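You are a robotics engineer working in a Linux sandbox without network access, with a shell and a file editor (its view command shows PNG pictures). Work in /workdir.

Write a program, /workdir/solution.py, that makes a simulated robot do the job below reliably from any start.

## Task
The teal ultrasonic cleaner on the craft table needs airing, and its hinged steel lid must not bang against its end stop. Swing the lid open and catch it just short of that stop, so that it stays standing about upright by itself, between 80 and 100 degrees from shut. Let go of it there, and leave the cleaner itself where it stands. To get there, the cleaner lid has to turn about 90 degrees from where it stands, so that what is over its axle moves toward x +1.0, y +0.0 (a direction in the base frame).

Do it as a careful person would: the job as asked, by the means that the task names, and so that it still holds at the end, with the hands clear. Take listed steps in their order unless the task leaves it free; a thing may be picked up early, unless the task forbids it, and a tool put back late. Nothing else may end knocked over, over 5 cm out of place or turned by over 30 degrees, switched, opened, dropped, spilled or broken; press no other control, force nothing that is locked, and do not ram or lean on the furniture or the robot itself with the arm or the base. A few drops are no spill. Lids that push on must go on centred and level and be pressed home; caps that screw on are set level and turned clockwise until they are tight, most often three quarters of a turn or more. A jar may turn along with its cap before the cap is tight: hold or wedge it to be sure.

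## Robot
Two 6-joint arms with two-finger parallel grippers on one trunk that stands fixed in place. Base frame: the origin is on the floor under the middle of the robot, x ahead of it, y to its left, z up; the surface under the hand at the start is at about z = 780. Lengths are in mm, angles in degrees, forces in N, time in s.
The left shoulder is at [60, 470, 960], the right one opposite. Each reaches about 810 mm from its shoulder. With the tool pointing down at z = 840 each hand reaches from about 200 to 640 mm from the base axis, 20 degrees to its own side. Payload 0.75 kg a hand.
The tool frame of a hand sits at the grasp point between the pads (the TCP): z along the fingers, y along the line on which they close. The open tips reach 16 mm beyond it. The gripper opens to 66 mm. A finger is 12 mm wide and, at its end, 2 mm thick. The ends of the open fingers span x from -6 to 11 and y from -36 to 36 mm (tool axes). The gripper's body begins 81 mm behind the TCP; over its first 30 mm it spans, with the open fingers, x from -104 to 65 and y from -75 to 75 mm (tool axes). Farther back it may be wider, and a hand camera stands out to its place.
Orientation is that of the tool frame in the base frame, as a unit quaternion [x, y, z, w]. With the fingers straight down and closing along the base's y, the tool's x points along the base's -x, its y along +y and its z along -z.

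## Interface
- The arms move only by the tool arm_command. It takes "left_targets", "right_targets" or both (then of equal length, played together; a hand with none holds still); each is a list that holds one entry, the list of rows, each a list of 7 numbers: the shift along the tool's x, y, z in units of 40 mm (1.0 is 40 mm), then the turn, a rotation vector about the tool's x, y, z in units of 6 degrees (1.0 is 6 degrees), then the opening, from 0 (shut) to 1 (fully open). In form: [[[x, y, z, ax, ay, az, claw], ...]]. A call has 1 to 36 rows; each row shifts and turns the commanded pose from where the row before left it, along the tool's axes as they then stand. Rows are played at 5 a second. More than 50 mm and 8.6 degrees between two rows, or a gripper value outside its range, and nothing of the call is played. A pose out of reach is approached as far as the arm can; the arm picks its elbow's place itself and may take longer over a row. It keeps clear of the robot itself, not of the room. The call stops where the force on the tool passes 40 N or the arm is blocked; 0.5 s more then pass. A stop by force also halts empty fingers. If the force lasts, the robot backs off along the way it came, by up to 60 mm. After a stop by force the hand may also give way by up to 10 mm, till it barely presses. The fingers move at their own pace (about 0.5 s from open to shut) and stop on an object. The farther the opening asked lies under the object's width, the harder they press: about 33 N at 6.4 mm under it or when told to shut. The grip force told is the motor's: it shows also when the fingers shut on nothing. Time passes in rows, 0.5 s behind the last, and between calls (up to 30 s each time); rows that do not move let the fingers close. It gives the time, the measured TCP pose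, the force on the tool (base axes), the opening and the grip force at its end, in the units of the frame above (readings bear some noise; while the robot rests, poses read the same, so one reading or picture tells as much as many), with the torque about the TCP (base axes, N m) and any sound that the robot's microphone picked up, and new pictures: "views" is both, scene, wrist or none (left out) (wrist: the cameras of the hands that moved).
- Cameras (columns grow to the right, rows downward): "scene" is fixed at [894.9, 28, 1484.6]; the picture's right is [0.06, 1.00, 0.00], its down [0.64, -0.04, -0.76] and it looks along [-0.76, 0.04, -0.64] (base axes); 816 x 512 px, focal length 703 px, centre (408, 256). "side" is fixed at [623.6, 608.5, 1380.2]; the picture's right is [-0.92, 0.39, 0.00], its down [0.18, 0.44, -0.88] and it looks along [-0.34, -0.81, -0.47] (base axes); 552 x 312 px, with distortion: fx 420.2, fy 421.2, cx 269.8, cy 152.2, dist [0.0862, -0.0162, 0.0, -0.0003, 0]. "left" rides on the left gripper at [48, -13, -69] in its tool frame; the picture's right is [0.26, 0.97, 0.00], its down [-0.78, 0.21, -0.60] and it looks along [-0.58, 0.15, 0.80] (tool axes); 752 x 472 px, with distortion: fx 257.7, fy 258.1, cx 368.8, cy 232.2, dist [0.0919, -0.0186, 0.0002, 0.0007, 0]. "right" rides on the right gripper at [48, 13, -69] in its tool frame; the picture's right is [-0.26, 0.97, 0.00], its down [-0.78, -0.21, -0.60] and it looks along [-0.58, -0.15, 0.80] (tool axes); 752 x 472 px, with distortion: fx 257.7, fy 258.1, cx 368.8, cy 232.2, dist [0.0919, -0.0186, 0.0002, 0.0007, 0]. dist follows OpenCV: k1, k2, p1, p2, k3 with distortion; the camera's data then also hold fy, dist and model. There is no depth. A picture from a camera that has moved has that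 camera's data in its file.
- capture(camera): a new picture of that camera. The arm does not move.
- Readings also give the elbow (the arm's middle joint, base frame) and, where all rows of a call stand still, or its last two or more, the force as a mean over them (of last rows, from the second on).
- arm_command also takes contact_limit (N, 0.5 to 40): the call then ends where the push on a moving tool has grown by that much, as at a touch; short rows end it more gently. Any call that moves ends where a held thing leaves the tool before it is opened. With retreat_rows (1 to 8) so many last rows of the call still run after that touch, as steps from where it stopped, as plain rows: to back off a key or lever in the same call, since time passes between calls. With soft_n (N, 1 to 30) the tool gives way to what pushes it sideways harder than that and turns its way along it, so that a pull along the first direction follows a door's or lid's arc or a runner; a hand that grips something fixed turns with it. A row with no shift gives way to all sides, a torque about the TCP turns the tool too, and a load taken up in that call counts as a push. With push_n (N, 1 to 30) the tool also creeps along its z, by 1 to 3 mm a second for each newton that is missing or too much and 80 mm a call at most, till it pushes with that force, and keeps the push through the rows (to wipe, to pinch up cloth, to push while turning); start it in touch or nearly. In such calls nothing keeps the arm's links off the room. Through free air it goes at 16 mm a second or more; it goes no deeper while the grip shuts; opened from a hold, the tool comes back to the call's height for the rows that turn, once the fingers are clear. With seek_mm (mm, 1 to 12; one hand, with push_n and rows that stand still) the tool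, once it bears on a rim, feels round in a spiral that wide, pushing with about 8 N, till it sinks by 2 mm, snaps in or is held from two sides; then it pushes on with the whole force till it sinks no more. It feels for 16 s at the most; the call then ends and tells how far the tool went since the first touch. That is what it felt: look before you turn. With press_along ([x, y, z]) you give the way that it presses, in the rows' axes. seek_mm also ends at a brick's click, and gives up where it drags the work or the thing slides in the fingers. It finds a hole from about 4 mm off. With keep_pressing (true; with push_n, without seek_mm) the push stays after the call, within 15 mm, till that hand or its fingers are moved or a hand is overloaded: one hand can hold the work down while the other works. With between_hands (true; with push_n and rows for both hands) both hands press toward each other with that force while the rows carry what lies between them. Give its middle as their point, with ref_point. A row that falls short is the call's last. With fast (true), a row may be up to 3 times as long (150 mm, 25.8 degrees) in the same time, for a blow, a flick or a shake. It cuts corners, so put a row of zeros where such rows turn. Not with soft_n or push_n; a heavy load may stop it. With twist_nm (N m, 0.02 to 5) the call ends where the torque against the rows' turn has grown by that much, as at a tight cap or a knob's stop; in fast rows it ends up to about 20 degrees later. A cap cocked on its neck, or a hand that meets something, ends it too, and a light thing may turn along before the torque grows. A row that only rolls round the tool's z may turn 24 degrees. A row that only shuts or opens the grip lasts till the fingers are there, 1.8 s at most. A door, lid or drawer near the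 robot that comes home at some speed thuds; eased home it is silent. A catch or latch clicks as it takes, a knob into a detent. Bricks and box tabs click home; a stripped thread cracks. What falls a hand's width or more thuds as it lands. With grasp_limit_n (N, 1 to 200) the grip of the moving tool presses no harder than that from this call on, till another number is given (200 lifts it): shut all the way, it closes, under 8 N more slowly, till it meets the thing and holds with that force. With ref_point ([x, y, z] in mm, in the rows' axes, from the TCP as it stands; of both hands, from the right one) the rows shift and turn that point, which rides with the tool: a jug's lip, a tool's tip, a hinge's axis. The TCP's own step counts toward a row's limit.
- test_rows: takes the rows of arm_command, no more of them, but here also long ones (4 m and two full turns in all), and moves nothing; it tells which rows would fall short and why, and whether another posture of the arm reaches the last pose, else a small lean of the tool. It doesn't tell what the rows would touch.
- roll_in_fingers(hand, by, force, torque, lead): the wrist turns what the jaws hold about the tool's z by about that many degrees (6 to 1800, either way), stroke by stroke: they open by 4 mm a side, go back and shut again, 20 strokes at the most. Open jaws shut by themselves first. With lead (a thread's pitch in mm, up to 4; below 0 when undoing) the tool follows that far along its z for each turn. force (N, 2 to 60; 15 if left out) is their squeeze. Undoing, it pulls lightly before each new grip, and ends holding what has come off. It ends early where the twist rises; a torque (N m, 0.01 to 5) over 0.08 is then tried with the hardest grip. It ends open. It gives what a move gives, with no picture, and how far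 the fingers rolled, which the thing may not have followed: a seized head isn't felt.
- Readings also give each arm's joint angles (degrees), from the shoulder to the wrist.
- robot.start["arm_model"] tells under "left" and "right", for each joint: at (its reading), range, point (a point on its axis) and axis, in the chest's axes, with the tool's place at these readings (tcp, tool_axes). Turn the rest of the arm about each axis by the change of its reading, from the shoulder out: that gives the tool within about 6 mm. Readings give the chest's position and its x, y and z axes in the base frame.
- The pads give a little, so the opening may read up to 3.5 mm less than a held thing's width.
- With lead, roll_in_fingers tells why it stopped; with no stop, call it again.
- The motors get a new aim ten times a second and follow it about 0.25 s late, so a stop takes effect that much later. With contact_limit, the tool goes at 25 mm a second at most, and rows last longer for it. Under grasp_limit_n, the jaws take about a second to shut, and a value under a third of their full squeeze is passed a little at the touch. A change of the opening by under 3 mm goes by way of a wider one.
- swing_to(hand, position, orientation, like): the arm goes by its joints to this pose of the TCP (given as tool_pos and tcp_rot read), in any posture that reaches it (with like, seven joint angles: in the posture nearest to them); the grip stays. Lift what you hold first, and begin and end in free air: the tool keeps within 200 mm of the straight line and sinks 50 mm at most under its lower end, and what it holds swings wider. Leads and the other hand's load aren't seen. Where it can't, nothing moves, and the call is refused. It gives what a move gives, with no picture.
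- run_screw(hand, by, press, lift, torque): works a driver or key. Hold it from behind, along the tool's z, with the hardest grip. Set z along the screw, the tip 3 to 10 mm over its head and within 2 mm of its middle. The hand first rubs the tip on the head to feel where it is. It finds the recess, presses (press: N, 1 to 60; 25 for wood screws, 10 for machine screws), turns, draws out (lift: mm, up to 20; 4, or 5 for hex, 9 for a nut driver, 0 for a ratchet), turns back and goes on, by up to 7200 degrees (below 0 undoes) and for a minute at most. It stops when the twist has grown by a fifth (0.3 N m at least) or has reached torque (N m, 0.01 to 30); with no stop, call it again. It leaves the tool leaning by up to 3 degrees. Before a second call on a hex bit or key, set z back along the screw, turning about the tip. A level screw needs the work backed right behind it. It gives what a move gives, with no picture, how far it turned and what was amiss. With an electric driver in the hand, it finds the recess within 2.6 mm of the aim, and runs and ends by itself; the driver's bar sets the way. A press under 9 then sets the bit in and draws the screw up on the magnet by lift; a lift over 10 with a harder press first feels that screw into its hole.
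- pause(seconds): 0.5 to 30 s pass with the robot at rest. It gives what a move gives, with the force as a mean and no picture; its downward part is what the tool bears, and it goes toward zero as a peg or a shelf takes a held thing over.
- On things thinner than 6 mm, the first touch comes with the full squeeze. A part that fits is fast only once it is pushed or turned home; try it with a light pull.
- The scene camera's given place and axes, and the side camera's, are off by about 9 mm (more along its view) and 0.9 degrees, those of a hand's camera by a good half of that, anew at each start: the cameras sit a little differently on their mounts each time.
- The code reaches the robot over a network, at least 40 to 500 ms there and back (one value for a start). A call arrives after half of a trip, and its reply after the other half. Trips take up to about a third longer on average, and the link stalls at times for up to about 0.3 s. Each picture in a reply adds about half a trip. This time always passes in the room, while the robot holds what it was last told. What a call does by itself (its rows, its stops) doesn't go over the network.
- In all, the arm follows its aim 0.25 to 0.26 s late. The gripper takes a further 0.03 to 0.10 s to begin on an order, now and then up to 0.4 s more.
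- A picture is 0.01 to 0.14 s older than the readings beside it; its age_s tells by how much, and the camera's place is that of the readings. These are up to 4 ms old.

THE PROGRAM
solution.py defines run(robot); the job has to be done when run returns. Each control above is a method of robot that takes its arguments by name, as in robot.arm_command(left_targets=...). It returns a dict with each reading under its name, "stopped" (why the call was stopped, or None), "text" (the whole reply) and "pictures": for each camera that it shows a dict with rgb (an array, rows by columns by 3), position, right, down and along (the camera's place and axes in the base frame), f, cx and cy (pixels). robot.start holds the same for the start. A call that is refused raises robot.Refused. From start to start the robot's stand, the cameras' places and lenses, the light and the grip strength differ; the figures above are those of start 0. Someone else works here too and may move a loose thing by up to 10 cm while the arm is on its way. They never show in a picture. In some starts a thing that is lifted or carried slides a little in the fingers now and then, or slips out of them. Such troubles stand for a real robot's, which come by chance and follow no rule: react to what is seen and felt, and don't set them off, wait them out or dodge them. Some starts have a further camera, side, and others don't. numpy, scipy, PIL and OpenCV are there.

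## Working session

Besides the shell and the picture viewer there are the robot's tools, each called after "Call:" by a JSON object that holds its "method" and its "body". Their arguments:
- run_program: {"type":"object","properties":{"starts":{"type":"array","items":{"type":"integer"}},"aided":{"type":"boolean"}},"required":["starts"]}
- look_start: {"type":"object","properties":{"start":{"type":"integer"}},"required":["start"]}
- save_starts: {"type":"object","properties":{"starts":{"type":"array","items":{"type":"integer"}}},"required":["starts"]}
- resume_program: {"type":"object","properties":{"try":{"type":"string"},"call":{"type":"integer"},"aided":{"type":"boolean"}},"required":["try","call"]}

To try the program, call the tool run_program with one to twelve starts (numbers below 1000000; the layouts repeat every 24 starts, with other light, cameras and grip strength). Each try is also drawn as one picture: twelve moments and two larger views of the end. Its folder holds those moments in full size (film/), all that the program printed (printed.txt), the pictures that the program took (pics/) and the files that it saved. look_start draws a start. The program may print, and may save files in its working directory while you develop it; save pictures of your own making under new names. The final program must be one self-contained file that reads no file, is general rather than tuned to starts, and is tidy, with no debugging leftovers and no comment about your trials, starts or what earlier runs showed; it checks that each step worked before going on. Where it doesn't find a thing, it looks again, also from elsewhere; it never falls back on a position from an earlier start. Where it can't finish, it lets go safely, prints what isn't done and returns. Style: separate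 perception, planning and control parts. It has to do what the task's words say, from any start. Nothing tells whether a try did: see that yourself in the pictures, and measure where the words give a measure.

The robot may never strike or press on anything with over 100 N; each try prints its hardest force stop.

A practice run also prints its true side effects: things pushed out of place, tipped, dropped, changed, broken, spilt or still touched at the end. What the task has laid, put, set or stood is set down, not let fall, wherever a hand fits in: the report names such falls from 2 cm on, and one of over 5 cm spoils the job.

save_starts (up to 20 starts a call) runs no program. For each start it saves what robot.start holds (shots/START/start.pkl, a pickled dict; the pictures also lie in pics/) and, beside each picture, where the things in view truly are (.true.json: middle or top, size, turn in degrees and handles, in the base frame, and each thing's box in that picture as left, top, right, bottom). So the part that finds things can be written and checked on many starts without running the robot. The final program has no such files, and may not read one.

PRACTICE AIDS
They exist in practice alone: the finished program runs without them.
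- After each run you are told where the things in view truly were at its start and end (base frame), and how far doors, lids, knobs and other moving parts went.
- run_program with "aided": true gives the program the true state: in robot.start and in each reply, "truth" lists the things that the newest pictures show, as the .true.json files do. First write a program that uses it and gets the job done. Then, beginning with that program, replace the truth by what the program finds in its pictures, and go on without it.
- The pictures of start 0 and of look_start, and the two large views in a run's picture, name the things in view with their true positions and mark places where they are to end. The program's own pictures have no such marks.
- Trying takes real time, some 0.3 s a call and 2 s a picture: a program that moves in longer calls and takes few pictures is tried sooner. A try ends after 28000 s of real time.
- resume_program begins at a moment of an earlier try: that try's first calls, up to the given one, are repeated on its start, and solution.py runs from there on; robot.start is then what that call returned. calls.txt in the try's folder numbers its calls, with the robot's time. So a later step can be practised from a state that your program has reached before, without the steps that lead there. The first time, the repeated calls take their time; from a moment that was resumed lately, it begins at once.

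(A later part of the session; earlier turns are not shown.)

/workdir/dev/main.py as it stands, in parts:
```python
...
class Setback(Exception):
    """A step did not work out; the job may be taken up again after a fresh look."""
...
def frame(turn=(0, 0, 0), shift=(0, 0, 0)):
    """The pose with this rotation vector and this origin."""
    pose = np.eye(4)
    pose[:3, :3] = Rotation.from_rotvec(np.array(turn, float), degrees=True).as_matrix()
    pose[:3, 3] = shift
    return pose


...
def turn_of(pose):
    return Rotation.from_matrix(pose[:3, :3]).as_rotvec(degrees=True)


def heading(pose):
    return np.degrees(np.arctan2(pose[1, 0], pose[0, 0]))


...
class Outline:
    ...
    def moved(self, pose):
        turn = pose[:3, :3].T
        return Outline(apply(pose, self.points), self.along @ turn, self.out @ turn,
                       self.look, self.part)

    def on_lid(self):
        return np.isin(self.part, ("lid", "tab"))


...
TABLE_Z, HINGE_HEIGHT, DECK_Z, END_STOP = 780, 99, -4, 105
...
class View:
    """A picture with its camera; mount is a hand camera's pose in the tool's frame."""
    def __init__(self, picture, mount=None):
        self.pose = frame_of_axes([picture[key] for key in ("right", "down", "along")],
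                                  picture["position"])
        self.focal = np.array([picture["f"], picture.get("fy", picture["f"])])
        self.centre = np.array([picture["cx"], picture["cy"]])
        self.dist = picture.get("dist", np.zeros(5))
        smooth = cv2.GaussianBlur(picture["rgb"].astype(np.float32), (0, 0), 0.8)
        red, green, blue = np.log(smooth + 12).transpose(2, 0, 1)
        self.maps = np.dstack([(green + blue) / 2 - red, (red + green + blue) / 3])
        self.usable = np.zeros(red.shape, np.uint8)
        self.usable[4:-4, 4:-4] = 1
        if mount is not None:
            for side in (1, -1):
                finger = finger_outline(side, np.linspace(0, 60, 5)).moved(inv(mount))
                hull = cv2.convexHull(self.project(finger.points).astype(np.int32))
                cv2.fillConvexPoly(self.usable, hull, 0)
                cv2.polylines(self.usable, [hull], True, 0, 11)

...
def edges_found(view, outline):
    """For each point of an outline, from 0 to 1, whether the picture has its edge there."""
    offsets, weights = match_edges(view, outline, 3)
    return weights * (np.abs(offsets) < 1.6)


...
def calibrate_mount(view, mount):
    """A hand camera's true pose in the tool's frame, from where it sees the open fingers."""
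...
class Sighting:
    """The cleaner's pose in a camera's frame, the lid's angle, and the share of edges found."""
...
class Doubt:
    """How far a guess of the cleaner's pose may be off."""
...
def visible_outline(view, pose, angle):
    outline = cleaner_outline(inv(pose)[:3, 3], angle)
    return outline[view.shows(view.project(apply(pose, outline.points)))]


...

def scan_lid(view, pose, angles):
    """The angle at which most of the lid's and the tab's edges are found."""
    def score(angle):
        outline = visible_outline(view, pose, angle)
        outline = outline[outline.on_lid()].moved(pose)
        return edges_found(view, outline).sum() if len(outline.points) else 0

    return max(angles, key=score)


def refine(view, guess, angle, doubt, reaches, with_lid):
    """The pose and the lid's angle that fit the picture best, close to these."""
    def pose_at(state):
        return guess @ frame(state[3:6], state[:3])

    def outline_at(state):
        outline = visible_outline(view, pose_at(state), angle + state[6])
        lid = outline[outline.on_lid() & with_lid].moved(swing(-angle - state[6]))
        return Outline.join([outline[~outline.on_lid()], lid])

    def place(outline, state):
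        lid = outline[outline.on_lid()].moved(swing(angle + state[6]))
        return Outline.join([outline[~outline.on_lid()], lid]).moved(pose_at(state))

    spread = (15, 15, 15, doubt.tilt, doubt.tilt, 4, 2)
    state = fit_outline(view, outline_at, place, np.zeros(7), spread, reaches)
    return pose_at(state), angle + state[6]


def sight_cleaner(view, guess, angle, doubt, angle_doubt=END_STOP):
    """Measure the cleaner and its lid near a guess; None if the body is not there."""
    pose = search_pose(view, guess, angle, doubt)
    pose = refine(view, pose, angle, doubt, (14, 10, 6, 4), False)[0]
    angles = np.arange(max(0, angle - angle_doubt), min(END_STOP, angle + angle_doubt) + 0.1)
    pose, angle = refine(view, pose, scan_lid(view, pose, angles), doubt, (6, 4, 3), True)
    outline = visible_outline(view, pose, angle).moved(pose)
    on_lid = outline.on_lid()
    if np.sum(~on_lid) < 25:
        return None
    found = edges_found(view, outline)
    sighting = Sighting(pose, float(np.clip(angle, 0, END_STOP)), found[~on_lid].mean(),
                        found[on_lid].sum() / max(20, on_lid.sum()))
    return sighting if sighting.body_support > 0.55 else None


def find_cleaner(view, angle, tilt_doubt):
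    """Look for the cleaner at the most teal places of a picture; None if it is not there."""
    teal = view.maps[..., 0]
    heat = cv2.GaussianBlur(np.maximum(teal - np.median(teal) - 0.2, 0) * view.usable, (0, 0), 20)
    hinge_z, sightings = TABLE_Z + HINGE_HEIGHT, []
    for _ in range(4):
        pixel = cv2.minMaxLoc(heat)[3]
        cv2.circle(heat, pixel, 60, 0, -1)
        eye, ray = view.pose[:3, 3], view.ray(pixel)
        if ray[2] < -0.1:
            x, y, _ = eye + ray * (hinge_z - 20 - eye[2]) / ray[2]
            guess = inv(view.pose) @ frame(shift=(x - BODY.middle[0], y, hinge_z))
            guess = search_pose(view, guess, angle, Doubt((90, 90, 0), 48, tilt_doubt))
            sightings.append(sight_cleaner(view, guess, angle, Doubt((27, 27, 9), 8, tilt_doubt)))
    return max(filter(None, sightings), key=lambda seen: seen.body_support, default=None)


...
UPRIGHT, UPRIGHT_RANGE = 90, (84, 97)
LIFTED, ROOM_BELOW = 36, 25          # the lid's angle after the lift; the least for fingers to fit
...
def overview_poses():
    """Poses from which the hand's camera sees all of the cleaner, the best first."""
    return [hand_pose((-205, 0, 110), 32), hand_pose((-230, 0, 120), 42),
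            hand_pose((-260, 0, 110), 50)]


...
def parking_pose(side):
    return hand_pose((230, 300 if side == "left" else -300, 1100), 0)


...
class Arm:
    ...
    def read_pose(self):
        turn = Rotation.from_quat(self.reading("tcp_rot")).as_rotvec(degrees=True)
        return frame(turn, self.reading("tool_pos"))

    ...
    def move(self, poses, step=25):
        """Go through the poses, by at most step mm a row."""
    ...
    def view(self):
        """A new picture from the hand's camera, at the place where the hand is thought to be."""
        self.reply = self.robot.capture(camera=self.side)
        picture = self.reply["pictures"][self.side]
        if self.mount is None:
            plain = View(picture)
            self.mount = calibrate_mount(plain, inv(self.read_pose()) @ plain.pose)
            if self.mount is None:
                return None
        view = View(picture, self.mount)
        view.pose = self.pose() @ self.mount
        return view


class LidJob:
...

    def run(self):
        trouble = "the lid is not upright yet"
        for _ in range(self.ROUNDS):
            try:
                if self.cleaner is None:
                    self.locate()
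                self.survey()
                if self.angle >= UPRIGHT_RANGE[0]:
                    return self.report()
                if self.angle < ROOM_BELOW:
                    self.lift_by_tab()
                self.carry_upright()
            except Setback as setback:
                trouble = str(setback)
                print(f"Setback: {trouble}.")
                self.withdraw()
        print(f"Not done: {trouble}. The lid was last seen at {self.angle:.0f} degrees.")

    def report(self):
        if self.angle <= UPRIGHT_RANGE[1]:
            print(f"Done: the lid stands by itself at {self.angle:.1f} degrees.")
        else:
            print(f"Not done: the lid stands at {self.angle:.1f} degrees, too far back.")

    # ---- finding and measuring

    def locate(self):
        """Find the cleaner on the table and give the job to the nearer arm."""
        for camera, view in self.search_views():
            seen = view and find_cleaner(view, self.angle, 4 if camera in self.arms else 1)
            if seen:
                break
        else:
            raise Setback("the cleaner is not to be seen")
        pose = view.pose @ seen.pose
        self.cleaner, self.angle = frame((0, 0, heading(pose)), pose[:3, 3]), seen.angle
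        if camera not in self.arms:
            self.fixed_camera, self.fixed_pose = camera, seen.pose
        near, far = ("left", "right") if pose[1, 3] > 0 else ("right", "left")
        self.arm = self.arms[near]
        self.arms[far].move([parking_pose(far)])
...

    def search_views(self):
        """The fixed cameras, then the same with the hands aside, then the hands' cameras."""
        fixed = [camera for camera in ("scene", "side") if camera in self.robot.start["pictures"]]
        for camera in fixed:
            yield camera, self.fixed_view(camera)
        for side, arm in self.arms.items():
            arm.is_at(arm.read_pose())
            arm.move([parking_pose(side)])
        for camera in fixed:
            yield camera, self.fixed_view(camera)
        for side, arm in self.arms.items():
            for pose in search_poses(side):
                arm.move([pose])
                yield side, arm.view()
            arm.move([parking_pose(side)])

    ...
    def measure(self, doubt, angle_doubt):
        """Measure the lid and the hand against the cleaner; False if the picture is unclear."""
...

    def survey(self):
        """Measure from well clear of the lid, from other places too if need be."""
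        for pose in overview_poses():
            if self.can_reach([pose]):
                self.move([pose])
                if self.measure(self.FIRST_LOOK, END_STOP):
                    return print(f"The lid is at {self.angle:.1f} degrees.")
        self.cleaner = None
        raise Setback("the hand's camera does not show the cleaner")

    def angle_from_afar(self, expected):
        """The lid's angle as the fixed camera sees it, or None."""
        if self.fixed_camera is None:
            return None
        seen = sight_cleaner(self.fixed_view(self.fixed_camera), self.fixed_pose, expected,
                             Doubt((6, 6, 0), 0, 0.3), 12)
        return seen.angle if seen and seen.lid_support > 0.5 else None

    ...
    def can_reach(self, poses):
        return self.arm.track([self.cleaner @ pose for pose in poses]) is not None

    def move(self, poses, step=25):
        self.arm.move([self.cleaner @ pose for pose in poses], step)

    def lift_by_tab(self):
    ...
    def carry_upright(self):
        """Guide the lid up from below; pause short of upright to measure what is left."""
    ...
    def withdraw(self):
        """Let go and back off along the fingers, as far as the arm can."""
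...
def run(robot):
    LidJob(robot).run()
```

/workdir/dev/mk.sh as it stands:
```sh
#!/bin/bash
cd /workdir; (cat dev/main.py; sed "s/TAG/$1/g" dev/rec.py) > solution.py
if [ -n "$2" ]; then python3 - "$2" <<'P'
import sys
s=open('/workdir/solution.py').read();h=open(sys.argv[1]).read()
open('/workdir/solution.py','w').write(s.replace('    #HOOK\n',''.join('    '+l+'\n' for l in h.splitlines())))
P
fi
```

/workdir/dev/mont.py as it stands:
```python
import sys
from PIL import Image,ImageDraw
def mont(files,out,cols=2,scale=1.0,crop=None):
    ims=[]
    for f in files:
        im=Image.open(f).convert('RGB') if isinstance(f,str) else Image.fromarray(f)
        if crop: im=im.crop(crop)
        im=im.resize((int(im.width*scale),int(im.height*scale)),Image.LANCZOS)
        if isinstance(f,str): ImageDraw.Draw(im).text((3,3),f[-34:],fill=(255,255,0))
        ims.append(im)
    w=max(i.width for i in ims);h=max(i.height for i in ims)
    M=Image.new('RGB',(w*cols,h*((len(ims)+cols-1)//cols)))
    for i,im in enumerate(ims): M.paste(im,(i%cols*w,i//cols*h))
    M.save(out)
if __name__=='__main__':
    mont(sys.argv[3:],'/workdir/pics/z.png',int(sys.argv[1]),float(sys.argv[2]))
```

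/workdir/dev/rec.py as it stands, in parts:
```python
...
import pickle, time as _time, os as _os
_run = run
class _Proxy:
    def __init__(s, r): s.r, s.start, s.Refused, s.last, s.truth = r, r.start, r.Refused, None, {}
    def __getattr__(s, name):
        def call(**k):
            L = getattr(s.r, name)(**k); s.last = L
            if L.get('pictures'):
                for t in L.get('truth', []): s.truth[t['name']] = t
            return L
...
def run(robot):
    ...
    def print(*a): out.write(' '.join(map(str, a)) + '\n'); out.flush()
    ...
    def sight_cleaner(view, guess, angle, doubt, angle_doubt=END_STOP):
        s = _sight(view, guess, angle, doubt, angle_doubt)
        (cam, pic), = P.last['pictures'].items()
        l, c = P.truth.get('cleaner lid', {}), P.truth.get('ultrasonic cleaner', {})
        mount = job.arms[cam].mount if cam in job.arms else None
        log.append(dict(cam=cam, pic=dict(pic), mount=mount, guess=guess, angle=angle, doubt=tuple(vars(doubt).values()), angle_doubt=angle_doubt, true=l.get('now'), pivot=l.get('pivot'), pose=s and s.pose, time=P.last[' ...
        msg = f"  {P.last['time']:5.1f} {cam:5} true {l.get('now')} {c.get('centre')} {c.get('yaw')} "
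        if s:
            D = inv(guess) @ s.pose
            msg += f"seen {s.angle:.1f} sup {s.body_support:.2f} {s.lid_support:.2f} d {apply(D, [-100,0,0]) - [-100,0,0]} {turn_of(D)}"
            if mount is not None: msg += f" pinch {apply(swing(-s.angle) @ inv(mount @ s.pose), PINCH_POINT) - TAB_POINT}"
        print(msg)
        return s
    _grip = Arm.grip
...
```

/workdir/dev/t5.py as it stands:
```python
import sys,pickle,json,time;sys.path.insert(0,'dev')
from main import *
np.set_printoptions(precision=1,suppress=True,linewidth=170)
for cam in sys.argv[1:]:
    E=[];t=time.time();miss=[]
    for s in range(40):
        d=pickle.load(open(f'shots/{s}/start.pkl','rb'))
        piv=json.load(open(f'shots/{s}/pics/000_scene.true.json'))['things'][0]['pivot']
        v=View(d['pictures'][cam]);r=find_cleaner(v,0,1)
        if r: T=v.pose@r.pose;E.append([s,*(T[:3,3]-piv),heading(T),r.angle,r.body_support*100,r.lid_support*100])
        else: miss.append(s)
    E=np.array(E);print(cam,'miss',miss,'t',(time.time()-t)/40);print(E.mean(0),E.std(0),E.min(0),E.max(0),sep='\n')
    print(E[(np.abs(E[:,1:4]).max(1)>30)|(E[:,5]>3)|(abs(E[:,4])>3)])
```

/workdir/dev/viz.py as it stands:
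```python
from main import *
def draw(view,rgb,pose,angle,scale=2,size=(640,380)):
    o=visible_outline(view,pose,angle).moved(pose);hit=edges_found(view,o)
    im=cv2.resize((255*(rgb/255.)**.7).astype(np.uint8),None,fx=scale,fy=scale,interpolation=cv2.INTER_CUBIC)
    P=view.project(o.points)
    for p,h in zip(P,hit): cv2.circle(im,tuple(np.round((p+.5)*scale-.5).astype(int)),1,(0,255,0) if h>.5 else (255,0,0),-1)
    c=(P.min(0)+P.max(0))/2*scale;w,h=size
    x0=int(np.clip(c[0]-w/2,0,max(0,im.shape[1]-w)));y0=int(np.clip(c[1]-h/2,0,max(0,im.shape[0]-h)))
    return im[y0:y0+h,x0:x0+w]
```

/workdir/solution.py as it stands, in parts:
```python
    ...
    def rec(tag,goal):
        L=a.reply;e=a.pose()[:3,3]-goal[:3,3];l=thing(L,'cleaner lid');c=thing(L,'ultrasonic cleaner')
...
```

```bash
cd /workdir && python3 - <<'P'
s=open('dev/main.py').read()
old=s[s.index('def scan_lid'):s.index('def refine')]
new='''def lid_support(view, pose, angle):
    """The share of edges found at this angle; the lid and its tab count alike."""
    outline = visible_outline(view, pose, angle).moved(pose)
    if not outline.on_lid().any():
        return 0
    found = edges_found(view, outline)
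    return np.mean([(found[outline.part == part].sum() + 1.5) / (np.sum(outline.part == part) + 6)
                    for part in ("lid", "tab")])


'''
s=s.replace(old,new)
old=s[s.index('    pose, angle = refine(view, pose, scan_lid'):s.index('def find_cleaner')]
new='''    angle = max(angles, key=lambda angle: lid_support(view, pose, angle))
    pose, angle = refine(view, pose, angle, doubt, (6, 4, 3), True)
    outline = visible_outline(view, pose, angle).moved(pose)
    body = outline[~outline.on_lid()]
    if len(body.points) < 25 or (support := edges_found(view, body).mean()) < 0.55:
        return None
    return Sighting(pose, float(np.clip(angle, 0, END_STOP)), support,
                    lid_support(view, pose, angle))


'''
s=s.replace(old,new)
open('dev/main.py','w').write(s)
P
nproc; python3 --version
(python3 dev/t5.py scene > /tmp/o1 2>&1 &  python3 dev/t5.py side > /tmp/o2 2>&1; wait); cat /tmp/o1 /tmp/o2
```

```text
2
Python 3.13.15
scene miss [] t 2.7502822637557984
[19.5 -1.   0.6  3.6 -0.1  0.1 99.3 72.3]
[11.5 11.3  8.7  9.8  0.5  0.2  1.2  9.8]
[  0.  -31.8 -20.2 -14.1  -1.1   0.   93.   51.6]
[ 39.   20.1  19.8  21.2   1.3   0.6 100.   90.6]
[[  5.  -31.8 -10.   -4.   -0.6   0.   98.6  71.1]]
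side miss [36] t 2.69315305352211
[19.1 -0.1 -0.2  2.8 -0.2  0.8 93.6 71.6]
[11.4  5.7  6.3  7.3  0.4  1.4  7.9 11.1]
[  0.  -10.5 -13.4 -12.8  -1.    0.   66.1  50. ]
[ 39.   11.8  11.   22.7   0.5   4.  100.   89.1]
[[  2.   -0.1   0.7   8.1   0.4   3.3  99.   62.6]
 [  3.   -0.6   0.3   4.5  -0.4   3.8 100.   62.5]
 [  7.    8.    2.1   1.8   0.2   3.4 100.   61.8]
 [ 13.   -0.4  -5.    1.   -0.5   4.   99.5  61.2]
 [ 18.   -8.2  -9.5  -1.8  -0.5   3.1  96.4  66.5]
 [ 31.    2.9   7.    3.2  -0.7   3.6  97.6  65.6]
 [ 35.   -6.8  -4.9  -4.9   0.5   3.7  98.   65.8]]
```

```bash
cd /workdir && cat > dev/t7.py <<'P'
import sys,pickle,glob,time;sys.path.insert(0,'dev')
from viz import *
from mont import mont
np.set_printoptions(precision=1,suppress=True,linewidth=170)
def rp(L,sd): return frame(Rotation.from_quat(L[sd+'_tcp_rot']).as_rotvec(degrees=True),L[sd+'_tool_pos'])
for f in sorted(glob.glob('data/[ab]_*.pkl')):
    st,log=pickle.load(open(f,'rb'));piv=st['truth'][0]['pivot']
    nom={sd:inv(rp(st,sd))@View(st['pictures'][sd]).pose for sd in('left','right')}
    mounts={sd:calibrate_mount(View(st['pictures'][sd]),nom[sd]) for sd in nom}
    sc=find_cleaner(View(st['pictures']['scene']),0,1)
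    print(f)
    for tag,side,L in log:
        ang=[t for t in L['truth'] if t['name']=='cleaner lid'][0]['now']
        v=View(L['pictures'][side],mounts[side]);v.pose=rp(L,side)@mounts[side]
        t=time.time();r=sight_cleaner(v,inv(v.pose)@frame(shift=piv),0,Doubt((54,54,36),8,4));t=time.time()-t
        m=f'{tag:10} {ang:5.1f} w {L[side+"_grip_width"]:.0f} '
        m+= f'wrist {r.angle:5.1f} {r.body_support:.2f} {r.lid_support:.2f} {(v.pose@r.pose)[:3,3]-piv} {turn_of(v.pose@r.pose)} t{t:.1f}' if r else 'wrist none'
        if 'scene' in L['pictures']:
            r=sight_cleaner(View(L['pictures']['scene']),sc.pose,0,Doubt((6,6,0),0,.3))
            m+= f' scene {r.angle:5.1f} {r.body_support:.2f} {r.lid_support:.2f}' if r else ' scene none'
        print(m)
P
python3 dev/t7.py
```

```text
data/a_6725.pkl
look        -0.0 w 66 wrist   0.1 0.91 0.68 [ -3.1  13.4 -13.2] [-1.8  2.7  3. ] t0.7 scene   0.2 0.98 0.86
mid         -0.0 w 66 wrist   0.2 0.97 0.65 [  1.3  16.8 -11.8] [-2.1  2.3  3.4] t0.6 scene   0.3 0.99 0.86
near        -0.0 w 66 wrist none scene   0.3 0.98 0.86
at          -0.0 w 66 wrist   0.2 0.80 0.61 [  3.2  18.  -11.8] [-2.1  3.5  4.5] t0.5 scene   0.3 0.91 0.79
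grip        -0.0 w 41 wrist none scene   0.5 0.88 0.71
th18        16.3 w 32 wrist none scene  15.9 0.87 0.65
th36        35.8 w 32 wrist none scene  35.9 0.96 0.50
open        35.2 w 66 wrist none scene  35.9 0.91 0.69
back        33.2 w 66 wrist  33.2 0.84 0.74 [ -0.8  15.4 -15.4] [-1.6  3.6  3.4] t0.7 scene  33.6 0.99 0.87
pre         33.2 w 66 wrist  33.2 0.83 0.78 [ 5.4 21.  -9.9] [-2.3  1.8  3.9] t0.6 scene  33.6 0.99 0.86
under       33.2 w 66 wrist none scene  33.6 0.94 0.87
push45      45.8 w 66 wrist none scene  45.9 0.93 0.84
push60      60.5 w 66 wrist none scene  60.8 0.86 0.80
push75      74.3 w 66 wrist none scene  74.4 0.85 0.83
push90      88.6 w 66 wrist none scene  88.9 0.83 0.83
off         88.8 w 66 wrist none scene  89.1 0.92 0.86
look        88.8 w 66 wrist none scene  89.2 0.97 0.86
end         88.8 w 66 wrist  82.1 0.97 0.41 [ -2.   15.  -15.9] [-1.9  3.4  3.2] t0.8 scene  89.2 0.97 0.86
data/a_7833.pkl
look        -0.0 w 66 wrist   0.1 0.99 0.73 [ -4.9 -16.5 -18.1] [ 1.   3.6 -2.5] t0.7 scene   0.0 0.99 0.80
mid         -0.0 w 66 wrist   0.3 0.94 0.61 [  1.3 -21.  -17.1] [ 1.2  3.3 -2.9] t0.7 scene   0.0 0.99 0.73
near        -0.0 w 66 wrist none scene   0.1 0.99 0.72
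at          -0.0 w 66 wrist   2.1 0.60 0.33 [ 14.8 -37.2 -17.3] [ 0.4  1.  -5. ] t0.8 scene   0.0 0.98 0.76
grip        -0.0 w 64 wrist   2.2 0.57 0.33 [ 15.7 -37.  -17.8] [ 0.   1.  -5.4] t0.7 scene   0.2 0.98 0.78
th18        -0.0 w 40 wrist none scene   0.0 0.97 0.78
th36        -0.0 w 0 wrist none scene   0.0 0.94 0.68
open        -0.0 w 66 wrist none scene   0.0 0.85 0.67
back        -0.0 w 66 wrist   0.0 0.95 0.69 [ -3.1 -20.1 -17.9] [ 1.   3.6 -3.4] t0.7 scene   0.0 0.98 0.75
pre         -0.0 w 66 wrist   2.2 0.62 0.38 [ 28.7 -45.1 -17.1] [ 0.2  0.1 -5.9] t0.7 scene   0.0 0.97 0.67
under       -0.0 w 66 wrist   4.4 0.61 0.29 [ 34.9 -61.8 -23.9] [ -0.6   2.9 -10. ] t0.5 scene   0.2 0.98 0.69
push45      -0.0 w 66 wrist none scene   0.0 0.96 0.69
push60      -0.0 w 66 wrist none scene   0.0 0.89 0.73
push75      -0.0 w 66 wrist none scene   0.0 0.85 0.74
push90      -0.0 w 66 wrist none scene   0.0 0.85 0.66
off         -0.0 w 66 wrist none scene   0.0 0.94 0.74
look        -0.0 w 66 wrist none scene   0.0 0.99 0.79
end         -0.0 w 66 wrist   0.0 1.00 0.72 [ -4.7 -19.6 -20.5] [ 1.2  3.9 -3.3] t0.5 scene   0.0 0.99 0.74
data/b_6725.pkl
sideshut0   -0.0 w 66 wrist   0.0 1.00 0.85 [ 8.4 -4.7  0.7] [ 1.1  1.8 -3.9] t0.8
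sideshut1   -0.0 w 66 wrist   0.0 0.96 0.71 [ 6.1 -2.7 -2.1] [ 0.4  2.1 -3.5] t0.6
sideshut2   -0.0 w 66 wrist   0.0 0.92 0.61 [ 5.7 -1.5 -2.9] [-0.   2.4 -3.3] t0.6
sideshut3   -0.0 w 66 wrist   0.1 0.92 0.83 [ 8.7 -3.  -0.5] [ 0.1  1.5 -4. ] t0.5
sideshut4   -0.0 w 66 wrist   0.0 1.00 0.85 [ 8.8 -4.7  4. ] [ 1.8  1.1 -4. ] t0.6
look0       -0.0 w 66 wrist   0.0 0.94 0.60 [ -3.1  18.3 -15.4] [-1.5  2.7  3. ] t0.7 scene   0.3 0.98 0.86
look1       -0.0 w 66 wrist   0.0 0.93 0.67 [ -3.5  16.  -13.7] [-1.4  2.8  3.3] t0.6 scene   0.3 0.99 0.86
look2       -0.0 w 66 wrist   0.3 0.98 0.78 [ -1.5  14.4 -11.3] [-1.5  2.6  3.4] t0.6 scene   0.2 0.98 0.86
look        -0.0 w 66 wrist   0.1 0.91 0.67 [ -3.3  13.9 -12.7] [-1.9  2.6  3.1] t0.7 scene   0.2 0.98 0.86
mid         -0.0 w 66 wrist   0.3 0.99 0.67 [  0.5  16.6 -12.3] [-2.1  2.4  3.4] t0.6 scene   0.3 0.98 0.86
near        -0.0 w 66 wrist none scene   0.3 0.98 0.86
at          -0.0 w 66 wrist   0.2 0.58 0.35 [  9.6  14.  -12.4] [-1.9  1.4  4.5] t0.5 scene   0.3 0.90 0.87
grip        -0.0 w 62 wrist   0.2 0.80 0.64 [  3.9  17.9 -10.6] [-1.8  3.   6.4] t0.5 scene   0.2 0.90 0.87
th18        -0.0 w 41 wrist none scene   0.3 0.92 0.80
th36        -0.0 w 0 wrist none scene   0.3 0.99 0.85
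open        -0.0 w 66 wrist none scene   0.2 0.92 0.69
back        -0.0 w 66 wrist none scene   0.2 0.98 0.87
pre         -0.0 w 66 wrist none scene   0.2 0.99 0.87
under       -0.0 w 66 wrist none scene   0.3 0.90 0.84
push45      -0.0 w 66 wrist none scene   0.3 0.92 0.74
push60      -0.0 w 66 wrist none scene   0.3 0.85 0.63
push75      -0.0 w 66 wrist none scene   0.2 0.81 0.64
push90      -0.0 w 66 wrist none scene   0.2 0.83 0.55
off         -0.0 w 66 wrist none scene   0.2 0.90 0.76
look        -0.0 w 66 wrist none scene   0.2 0.99 0.87
end         -0.0 w 66 wrist   0.0 0.91 0.66 [ -3.9  14.7 -14.5] [-2.1  3.2  5.3] t0.6 scene   0.3 0.99 0.87
end2        -0.0 w 66 wrist   0.0 0.96 0.61 [ -3.4  16.4 -15.6] [-1.5  2.8  4.9] t0.7 scene   0.3 0.99 0.87
sideopen0   -0.0 w 66 wrist   0.0 1.00 0.83 [ 9.1 -5.7  0.5] [ 1.2  1.6 -2.1] t0.6
sideopen1   -0.0 w 66 wrist   0.0 0.96 0.73 [ 6.4 -3.1 -1.7] [ 0.5  2.1 -1.7] t0.6
sideopen2   -0.0 w 66 wrist none
sideopen3   -0.0 w 66 wrist   0.0 1.00 0.84 [ 8.6 -4.2 -0.6] [ 0.   1.4 -2.3] t0.6
sideopen4   -0.0 w 66 wrist   0.0 1.00 0.84 [ 9.4 -6.   4.2] [ 1.9  1.  -2.3] t0.7
```

```bash
cd /workdir && sed -n 445,475p dev/main.py && python3 - <<'P'
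s=open('dev/main.py').read()
old=s[s.index('    def run(self):\n        trouble'):s.index('    def search_views')]
new='''    def run(self):
        trouble = "the lid is not upright yet"
        for _ in range(self.ROUNDS):
            try:
                self.locate()
                self.survey()
                if self.angle >= UPRIGHT_RANGE[0]:
                    return self.report()
                if self.angle < ROOM_BELOW:
                    self.lift_by_tab()
                self.carry_upright()
            except (Setback, self.robot.Refused) as setback:
                trouble = str(setback)
                print(f"Setback: {trouble}.")
                self.withdraw()
        print(f"Not done: {trouble}. The lid was last seen at {self.angle:.0f} degrees.")

    def report(self):
        if self.angle <= UPRIGHT_RANGE[1]:
            print(f"Done: the lid stands by itself at {self.angle:.1f} degrees.")
        else:
            print(f"Not done: the lid stands at {self.angle:.1f} degrees, too far back.")

    # ---- finding and measuring

    def locate(self):
        """Find the cleaner on the table and give the job to the nearer arm."""
        for camera, view in self.search_views():
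            seen = view and find_cleaner(view, self.angle, 4 if camera in self.arms else 1)
            if seen:
                break
        else:
            raise Setback("the cleaner is not to be seen")
        pose = view.pose @ seen.pose
        self.cleaner, self.angle = frame((0, 0, heading(pose)), pose[:3, 3]), seen.angle
        self.fixed_camera, self.fixed_pose = None if camera in self.arms else camera, seen.pose
        if self.arm is None:
            near, far = ("left", "right") if pose[1, 3] > 0 else ("right", "left")
            self.arm = self.arms[near]
            self.arms[far].move([parking_pose(far)])
        print(f"The {camera} camera shows the hinge at {pose[:3, 3].round()}.")

'''
s=s.replace(old,new)
old=s[s.index('    def survey(self):'):s.index('    def angle_from_afar')]
new='''    def survey(self):
        """Measure from well clear of the lid, from other places too if need be."""
        for pose in overview_poses():
            if self.can_reach([pose]):
                self.move([pose])
                angle = self.angle_from_afar(self.angle)
                self.angle = self.angle if angle is None else angle
                if self.measure(self.FIRST_LOOK, END_STOP if angle is None else 0):
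                    return print(f"The lid is at {self.angle:.1f} degrees.")
        raise Setback("the hand's camera does not show the cleaner")

'''
s=s.replace(old,new)
open('dev/main.py','w').write(s)
P
dev/mk.sh c && python3 -c "import solution"
```

```text
        self.used = norm(model["axis"], axis=1) > 0.5
        self.at, self.range, self.points, axes = (
            np.array(model[key], float)[self.used] for key in ("at", "range", "point", "axis"))
        self.axes = unit(axes)
        self.chest = frame_of_axes(start["chest axes"], start["chest position"])
        self.tool = frame_of_axes(model["tool_axes"], model["tcp"])

    def forward(self, joints):
        """The tool's pose and its Jacobian."""
        pose, axes, points = self.chest, [], []
        for axis, point, angle in zip(self.axes, self.points, joints - self.at):
            axes.append(pose[:3, :3] @ axis)
            points.append(apply(pose, point))
            pose = pose @ frame(axis * angle, point) @ frame(shift=-point)
        pose = pose @ self.tool
        return pose, np.hstack([np.radians(np.cross(axes, pose[:3, 3] - points)), axes]).T

    def inverse(self, goal, joints):
        """The joint angles near these that come closest to the goal, and whether they reach it."""
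        for _ in range(30):
            pose, jacobian = self.forward(joints)
            miss = np.append(goal[:3, 3] - pose[:3, 3], turn_of(goal @ inv(pose)))
            if np.abs(miss).max() < 0.01:
                return joints, True
            step = np.linalg.solve(jacobian.T @ jacobian + 1e-4 * np.eye(6), jacobian.T @ miss)
            joints = joints + step * min(1, 15 / np.abs(step).max())
        return joints, False

    def follow(self, poses, joints):
        """The joint angles along the poses, or None if one is not well within reach."""
        least_bend = min(self.ELBOW_LEAST, joints[self.ELBOW] - 3)
```

Call:
{"method": "run_program", "body": {"starts": [1,2,3], "aided": true}}

```text
start 1: the program crashed; ended at 0 s after 1 calls; force stops 0; side effects: none; picture: runs/008_start1/film.png
truly, at the start (base frame, mm): cleaner lid middle [469.0, 0.0, 879.0], turned to -0.0 degrees (shut 0.0, open 105.0); cleaner start key middle [401.0, -50.0, 875.0], slid to -0.0 (shut 0.0, open 2.0); ultrasonic cleaner middle [456.0, 0.0, 827.0], turned -90.0 degrees; ultrasonic cleaner cord middle [567.0, -55.0, 800.0]; blue bead jar lid middle [300.0, -410.0, 837.0], turned -90.0 degrees; brass bead bangle middle [525.0, -230.0, 783.0], turned -90.0 degrees; blue bead jar middle [300.0, -410.0, 810.0], turned -90.0 degrees; bead dish middle [450.0, -370.0, 796.0], turned -90.0 degrees
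truly, at the end (base frame, mm): cleaner lid middle [469.0, 0.0, 879.0], turned to -0.0 degrees (shut 0.0, open 105.0); cleaner start key middle [401.0, -50.0, 875.0], slid to -0.0 (shut 0.0, open 2.0); ultrasonic cleaner middle [456.0, 0.0, 827.0], turned -90.0 degrees; ultrasonic cleaner cord middle [567.0, -55.0, 800.0]; blue bead jar lid middle [300.0, -410.0, 837.0], turned -90.0 degrees; brass bead bangle middle [525.0, -230.0, 783.0], turned -90.0 degrees; blue bead jar middle [300.0, -410.0, 810.0], turned -90.0 degrees; bead dish middle [450.0, -370.0, 796.0], turned -90.0 degrees
truly, parts that move: cleaner lid turns from 0 (shut) to 105 (open) degrees: -0 at the start, -0 to -0 on the way, -0 at the end; cleaner start key slides from 0 (shut) to 2 (open) mm: -0 at the start, -0 to -0 on the way, -0 at the end
Traceback (most recent call last):
  File "solution.py", line 861, in run
    try: job.run()
         ~~~~~~~^^
  File "solution.py", line 648, in run
    self.locate()
    ~~~~~~~~~~~^^
  File "solution.py", line 672, in locate
    seen = view and find_cleaner(view, self.angle, 4 if camera in self.arms else 1)
                    ~~~~~~~~~~~~^^^^^^^^^^^^^^^^^^^^^^^^^^^^^^^^^^^^^^^^^^^^^^^^^^^
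  File "solution.py", line 423, in find_cleaner
    sightings.append(sight_cleaner(view, guess, angle, Doubt((27, 27, 9), 8, tilt_doubt)))
                     ~~~~~~~~~~~~~^^^^^^^^^^^^^^^^^^^^^^^^^^^^^^^^^^^^^^^^^^^^^^^^^^^^^^^
  File "solution.py", line 845, in sight_cleaner
    log.append(dict(cam=cam, pic=dict(pic), mount=mount, guess=guess, angle=angle, doubt=tuple(vars(doubt).values()), angle_doubt=angle_doubt, true=l.get('now'), pivot=l.get('pivot'), pose=s and s.pose, time=P.last['time']))
                                                                                                                                                                                                                ~~~~~~^^^^^^^^
KeyError: 'time'

start 2: the program crashed; ended at 1 s after 1 calls; force stops 0; side effects: none; picture: runs/008_start2/film.png
truly, at the start (base frame, mm): cleaner lid middle [469.0, -50.0, 879.0], turned to -0.0 degrees (shut 0.0, open 105.0); cleaner start key middle [401.0, -100.0, 875.0], slid to -0.0 (shut 0.0, open 2.0); ultrasonic cleaner middle [456.0, -50.0, 827.0], turned -90.0 degrees; blue bead jar lid middle [300.0, -460.0, 837.0], turned -90.0 degrees; blue bead jar middle [300.0, -460.0, 810.0], turned -90.0 degrees; brass bead bangle middle [525.0, -280.0, 783.0], turned -90.0 degrees; bead dish middle [450.0, -420.0, 796.0], turned -90.0 degrees; ultrasonic cleaner cord middle [567.0, -105.0, 800.0]
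truly, at the end (base frame, mm): cleaner lid middle [469.0, -50.0, 879.0], turned to -0.0 degrees (shut 0.0, open 105.0); cleaner start key middle [401.0, -100.0, 875.0], slid to -0.0 (shut 0.0, open 2.0); ultrasonic cleaner middle [456.0, -50.0, 827.0], turned -90.0 degrees; blue bead jar lid middle [300.0, -460.0, 837.0], turned -90.0 degrees; blue bead jar middle [300.0, -460.0, 810.0], turned -90.0 degrees; brass bead bangle middle [525.0, -280.0, 783.0], turned -90.0 degrees; bead dish middle [450.0, -420.0, 796.0], turned -90.0 degrees; ultrasonic cleaner cord middle [567.0, -105.0, 800.0]
truly, parts that move: cleaner lid turns from 0 (shut) to 105 (open) degrees: -0 at the start, -0 to -0 on the way, -0 at the end; cleaner start key slides from 0 (shut) to 2 (open) mm: -0 at the start, -0 to -0 on the way, -0 at the end
Traceback (most recent call last):
  File "solution.py", line 861, in run
    try: job.run()
         ~~~~~~~^^
  File "solution.py", line 648, in run
    self.locate()
    ~~~~~~~~~~~^^
  File "solution.py", line 672, in locate
    seen = view and find_cleaner(view, self.angle, 4 if camera in self.arms else 1)
                    ~~~~~~~~~~~~^^^^^^^^^^^^^^^^^^^^^^^^^^^^^^^^^^^^^^^^^^^^^^^^^^^
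  File "solution.py", line 423, in find_cleaner
    sightings.append(sight_cleaner(view, guess, angle, Doubt((27, 27, 9), 8, tilt_doubt)))
                     ~~~~~~~~~~~~~^^^^^^^^^^^^^^^^^^^^^^^^^^^^^^^^^^^^^^^^^^^^^^^^^^^^^^^
  File "solution.py", line 845, in sight_cleaner
    log.append(dict(cam=cam, pic=dict(pic), mount=mount, guess=guess, angle=angle, doubt=tuple(vars(doubt).values()), angle_doubt=angle_doubt, true=l.get('now'), pivot=l.get('pivot'), pose=s and s.pose, time=P.last['time']))
                                                                                                                                                                                                                ~~~~~~^^^^^^^^
KeyError: 'time'

start 3: the program crashed; ended at 1 s after 1 calls; force stops 0; side effects: none; picture: runs/008_start3/film.png
truly, at the start (base frame, mm): cleaner lid middle [469.0, 50.0, 879.0], turned to -0.0 degrees (shut 0.0, open 105.0); cleaner start key middle [401.0, 0.0, 875.0], slid to -0.0 (shut 0.0, open 2.0); ultrasonic cleaner middle [456.0, 50.0, 827.0], turned -90.0 degrees; blue bead jar lid middle [300.0, -360.0, 837.0], turned -90.0 degrees; blue bead jar middle [300.0, -360.0, 810.0], turned -90.0 degrees; brass bead bangle middle [525.0, -180.0, 783.0], turned -90.0 degrees; bead dish middle [450.0, -320.0, 796.0], turned -90.0 degrees; ultrasonic cleaner cord middle [567.0, -5.0, 800.0]; red bead jar lid middle [320.0, -480.0, 837.0], turned -90.0 degrees
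truly, at the end (base frame, mm): cleaner lid middle [469.0, 50.0, 879.0], turned to -0.0 degrees (shut 0.0, open 105.0); cleaner start key middle [401.0, 0.0, 875.0], slid to -0.0 (shut 0.0, open 2.0); ultrasonic cleaner middle [456.0, 50.0, 827.0], turned -90.0 degrees; blue bead jar lid middle [300.0, -360.0, 837.0], turned -90.0 degrees; blue bead jar middle [300.0, -360.0, 810.0], turned -90.0 degrees; brass bead bangle middle [525.0, -180.0, 783.0], turned -90.0 degrees; bead dish middle [450.0, -320.0, 796.0], turned -90.0 degrees; ultrasonic cleaner cord middle [567.0, -5.0, 800.0]; red bead jar lid middle [320.0, -480.0, 837.0], turned -90.0 degrees
truly, parts that move: cleaner lid turns from 0 (shut) to 105 (open) degrees: -0 at the start, -0 to -0 on the way, -0 at the end; cleaner start key slides from 0 (shut) to 2 (open) mm: -0 at the start, -0 to -0 on the way, -0 at the end
Traceback (most recent call last):
  File "solution.py", line 861, in run
    try: job.run()
         ~~~~~~~^^
  File "solution.py", line 648, in run
    self.locate()
    ~~~~~~~~~~~^^
  File "solution.py", line 672, in locate
    seen = view and find_cleaner(view, self.angle, 4 if camera in self.arms else 1)
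                    ~~~~~~~~~~~~^^^^^^^^^^^^^^^^^^^^^^^^^^^^^^^^^^^^^^^^^^^^^^^^^^^
  File "solution.py", line 423, in find_cleaner
    sightings.append(sight_cleaner(view, guess, angle, Doubt((27, 27, 9), 8, tilt_doubt)))
                     ~~~~~~~~~~~~~^^^^^^^^^^^^^^^^^^^^^^^^^^^^^^^^^^^^^^^^^^^^^^^^^^^^^^^
  File "solution.py", line 845, in sight_cleaner
    log.append(dict(cam=cam, pic=dict(pic), mount=mount, guess=guess, angle=angle, doubt=tuple(vars(doubt).values()), angle_doubt=angle_doubt, true=l.get('now'), pivot=l.get('pivot'), pose=s and s.pose, time=P.last['time']))
                                                                                                                                                                                                                ~~~~~~^^^^^^^^
KeyError: 'time'
```

```bash
cd /workdir && python3 - <<'P'
s=open('dev/main.py').read()
s=s.replace('''        self.reply = self.robot.capture(camera=self.side)
        picture = self.reply["pictures"][self.side]
''','''        picture = self.robot.capture(camera=self.side)["pictures"][self.side]
''')
open('dev/main.py','w').write(s)
s=open('dev/rec.py').read()
s=s.replace("s.r, s.start, s.Refused, s.last, s.truth = r, r.start, r.Refused, None, {}","s.r, s.start, s.Refused, s.last, s.truth, s.time = r, r.start, r.Refused, None, {}, 0")
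s=s.replace("s.last = L\n","s.last = L; s.time = L.get('time', s.time)\n")
s=s.replace("P.last['time']","P.time")
s=s.replace("        print(msg)\n","""        if mount is not None:
            M = inv(job.arms[cam].read_pose()) @ View(pic).pose; M0 = _nom.setdefault(cam, M); msg += f" drift {norm((M - M0)[:3, 3]):.1f}"
        print(msg)
""").replace("_run = run\n","_run = run; _nom = {}\n")
open('dev/rec.py','w').write(s)
P
dev/mk.sh c && python3 -c "import solution"
```

```text
(no output)
```

Call:
{"method": "run_program", "body": {"starts": [1,2,3], "aided": true}}

```text
start 1: the program ran to its end; ended at 50 s after 30 calls; force stops 0; side effects: none; picture: runs/009_start1/film.png
truly, at the start (base frame, mm): cleaner lid middle [469.0, 0.0, 879.0], turned to -0.0 degrees (shut 0.0, open 105.0); cleaner start key middle [401.0, -50.0, 875.0], slid to -0.0 (shut 0.0, open 2.0); ultrasonic cleaner middle [456.0, 0.0, 827.0], turned -90.0 degrees; ultrasonic cleaner cord middle [567.0, -55.0, 800.0]; blue bead jar lid middle [300.0, -410.0, 837.0], turned -90.0 degrees; brass bead bangle middle [525.0, -230.0, 783.0], turned -90.0 degrees; blue bead jar middle [300.0, -410.0, 810.0], turned -90.0 degrees; bead dish middle [450.0, -370.0, 796.0], turned -90.0 degrees
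truly, at the end (base frame, mm): cleaner lid middle [525.0, 0.0, 935.0], turned to 89.8 degrees (shut 0.0, open 105.0); cleaner start key middle [401.0, -50.0, 875.0], slid to -0.0 (shut 0.0, open 2.0); ultrasonic cleaner middle [455.0, 0.0, 827.0], turned -90.0 degrees; blue bead jar lid middle [300.0, -410.0, 837.0], turned -90.0 degrees; ultrasonic cleaner cord middle [567.0, -55.0, 800.0]; blue bead jar middle [300.0, -410.0, 810.0], turned -90.0 degrees; red bead jar lid middle [320.0, -530.0, 837.0], turned -90.0 degrees; brass bead bangle middle [525.0, -230.0, 783.0], turned -90.0 degrees; ultrasonic cleaner plug middle [650.0, -30.0, 801.0], turned -89.0 degrees; red bead jar middle [320.0, -530.0, 810.0], turned -90.0 degrees; bead dish middle [450.0, -370.0, 796.0], turned -90.0 degrees; bead box lid middle [621.0, 173.0, 805.0], turned to -0.0 degrees (shut 0.0, open 170.0); red bead box middle [621.0, 170.0, 792.0], turned -91.0 degrees; bead scale tare button middle [604.0, -275.0, 799.0], slid to -0.0 (shut 0.0, open 2.0)
truly, parts that move: cleaner lid turns from 0 (shut) to 105 (open) degrees: -0 at the start, -0 to 89.8 on the way, 89.8 at the end; cleaner start key slides from 0 (shut) to 2 (open) mm: -0 at the start, -0 to -0 on the way, -0 at the end; bead box lid turns from 0 (shut) to 170 (open) degrees: -0 at the start, -0 to -0 on the way, -0 at the end; bead scale tare button slides from 0 (shut) to 2 (open) mm: -0 at the start, -0 to -0 on the way, -0 at the end

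start 2: the program ran to its end; ended at 55 s after 28 calls; force stops 0; side effects: none; picture: runs/009_start2/film.png
truly, at the start (base frame, mm): cleaner lid middle [469.0, -50.0, 879.0], turned to -0.0 degrees (shut 0.0, open 105.0); cleaner start key middle [401.0, -100.0, 875.0], slid to -0.0 (shut 0.0, open 2.0); ultrasonic cleaner middle [456.0, -50.0, 827.0], turned -90.0 degrees; blue bead jar lid middle [300.0, -460.0, 837.0], turned -90.0 degrees; blue bead jar middle [300.0, -460.0, 810.0], turned -90.0 degrees; brass bead bangle middle [525.0, -280.0, 783.0], turned -90.0 degrees; bead dish middle [450.0, -420.0, 796.0], turned -90.0 degrees; ultrasonic cleaner cord middle [567.0, -105.0, 800.0]
truly, at the end (base frame, mm): cleaner lid middle [526.0, -49.0, 935.0], turned to 90.9 degrees (shut 0.0, open 105.0); cleaner start key middle [401.0, -100.0, 875.0], slid to -0.0 (shut 0.0, open 2.0); ultrasonic cleaner middle [455.0, -50.0, 827.0], turned -90.0 degrees; ultrasonic cleaner cord middle [567.0, -104.0, 800.0]; brass bead bangle middle [525.0, -280.0, 783.0], turned -90.0 degrees; ultrasonic cleaner plug middle [650.0, -80.0, 801.0], turned -89.0 degrees; bead box lid middle [621.0, 123.0, 805.0], turned to -0.0 degrees (shut 0.0, open 170.0); red bead box middle [621.0, 120.0, 792.0], turned -91.0 degrees; blue bead jar lid middle [300.0, -460.0, 837.0], turned -90.0 degrees; bead scale tare button middle [604.0, -325.0, 799.0], slid to -0.0 (shut 0.0, open 2.0); bead dish middle [450.0, -420.0, 796.0], turned -90.0 degrees
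truly, parts that move: cleaner lid turns from 0 (shut) to 105 (open) degrees: -0 at the start, -0 to 90.9 on the way, 90.9 at the end; cleaner start key slides from 0 (shut) to 2 (open) mm: -0 at the start, -0 to -0 on the way, -0 at the end; bead box lid turns from 0 (shut) to 170 (open) degrees: -0 at the start, -0 to -0 on the way, -0 at the end; bead scale tare button slides from 0 (shut) to 2 (open) mm: -0 at the start, -0 to -0 on the way, -0 at the end

start 3: the program ran to its end; ended at 56 s after 30 calls; force stops 0; side effects: none; picture: runs/009_start3/film.png
truly, at the start (base frame, mm): cleaner lid middle [469.0, 50.0, 879.0], turned to -0.0 degrees (shut 0.0, open 105.0); cleaner start key middle [401.0, 0.0, 875.0], slid to -0.0 (shut 0.0, open 2.0); ultrasonic cleaner middle [456.0, 50.0, 827.0], turned -90.0 degrees; blue bead jar lid middle [300.0, -360.0, 837.0], turned -90.0 degrees; blue bead jar middle [300.0, -360.0, 810.0], turned -90.0 degrees; brass bead bangle middle [525.0, -180.0, 783.0], turned -90.0 degrees; bead dish middle [450.0, -320.0, 796.0], turned -90.0 degrees; ultrasonic cleaner cord middle [567.0, -5.0, 800.0]; red bead jar lid middle [320.0, -480.0, 837.0], turned -90.0 degrees
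truly, at the end (base frame, mm): cleaner lid middle [525.0, 50.0, 935.0], turned to 89.9 degrees (shut 0.0, open 105.0); cleaner start key middle [401.0, 0.0, 875.0], slid to -0.0 (shut 0.0, open 2.0); ultrasonic cleaner middle [455.0, 50.0, 827.0], turned -90.0 degrees; blue bead jar lid middle [300.0, -360.0, 837.0], turned -90.0 degrees; blue bead jar middle [300.0, -360.0, 810.0], turned -90.0 degrees; ultrasonic cleaner cord middle [567.0, -5.0, 800.0]; red bead jar lid middle [320.0, -480.0, 837.0], turned -90.0 degrees; red bead jar middle [320.0, -480.0, 810.0], turned -90.0 degrees; brass bead bangle middle [525.0, -180.0, 783.0], turned -90.0 degrees; ultrasonic cleaner plug middle [650.0, 20.0, 801.0], turned -89.0 degrees; bead dish middle [450.0, -320.0, 796.0], turned -90.0 degrees; bead box lid middle [621.0, 223.0, 805.0], turned to -0.0 degrees (shut 0.0, open 170.0); red bead box middle [621.0, 220.0, 792.0], turned -91.0 degrees; teaspoon middle [350.0, -570.0, 787.0], turned 0.0 degrees; bead scale tare button middle [604.0, -225.0, 799.0], slid to -0.0 (shut 0.0, open 2.0); rose bead packet middle [490.0, -500.0, 785.0], turned -95.0 degrees
truly, parts that move: cleaner lid turns from 0 (shut) to 105 (open) degrees: -0 at the start, -0 to 89.9 on the way, 89.9 at the end; cleaner start key slides from 0 (shut) to 2 (open) mm: -0 at the start, -0 to -0 on the way, -0 at the end; bead box lid turns from 0 (shut) to 170 (open) degrees: -0 at the start, -0 to -0 on the way, -0 at the end; bead scale tare button slides from 0 (shut) to 2 (open) mm: -0 at the start, -0 to -0 on the way, -0 at the end
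```

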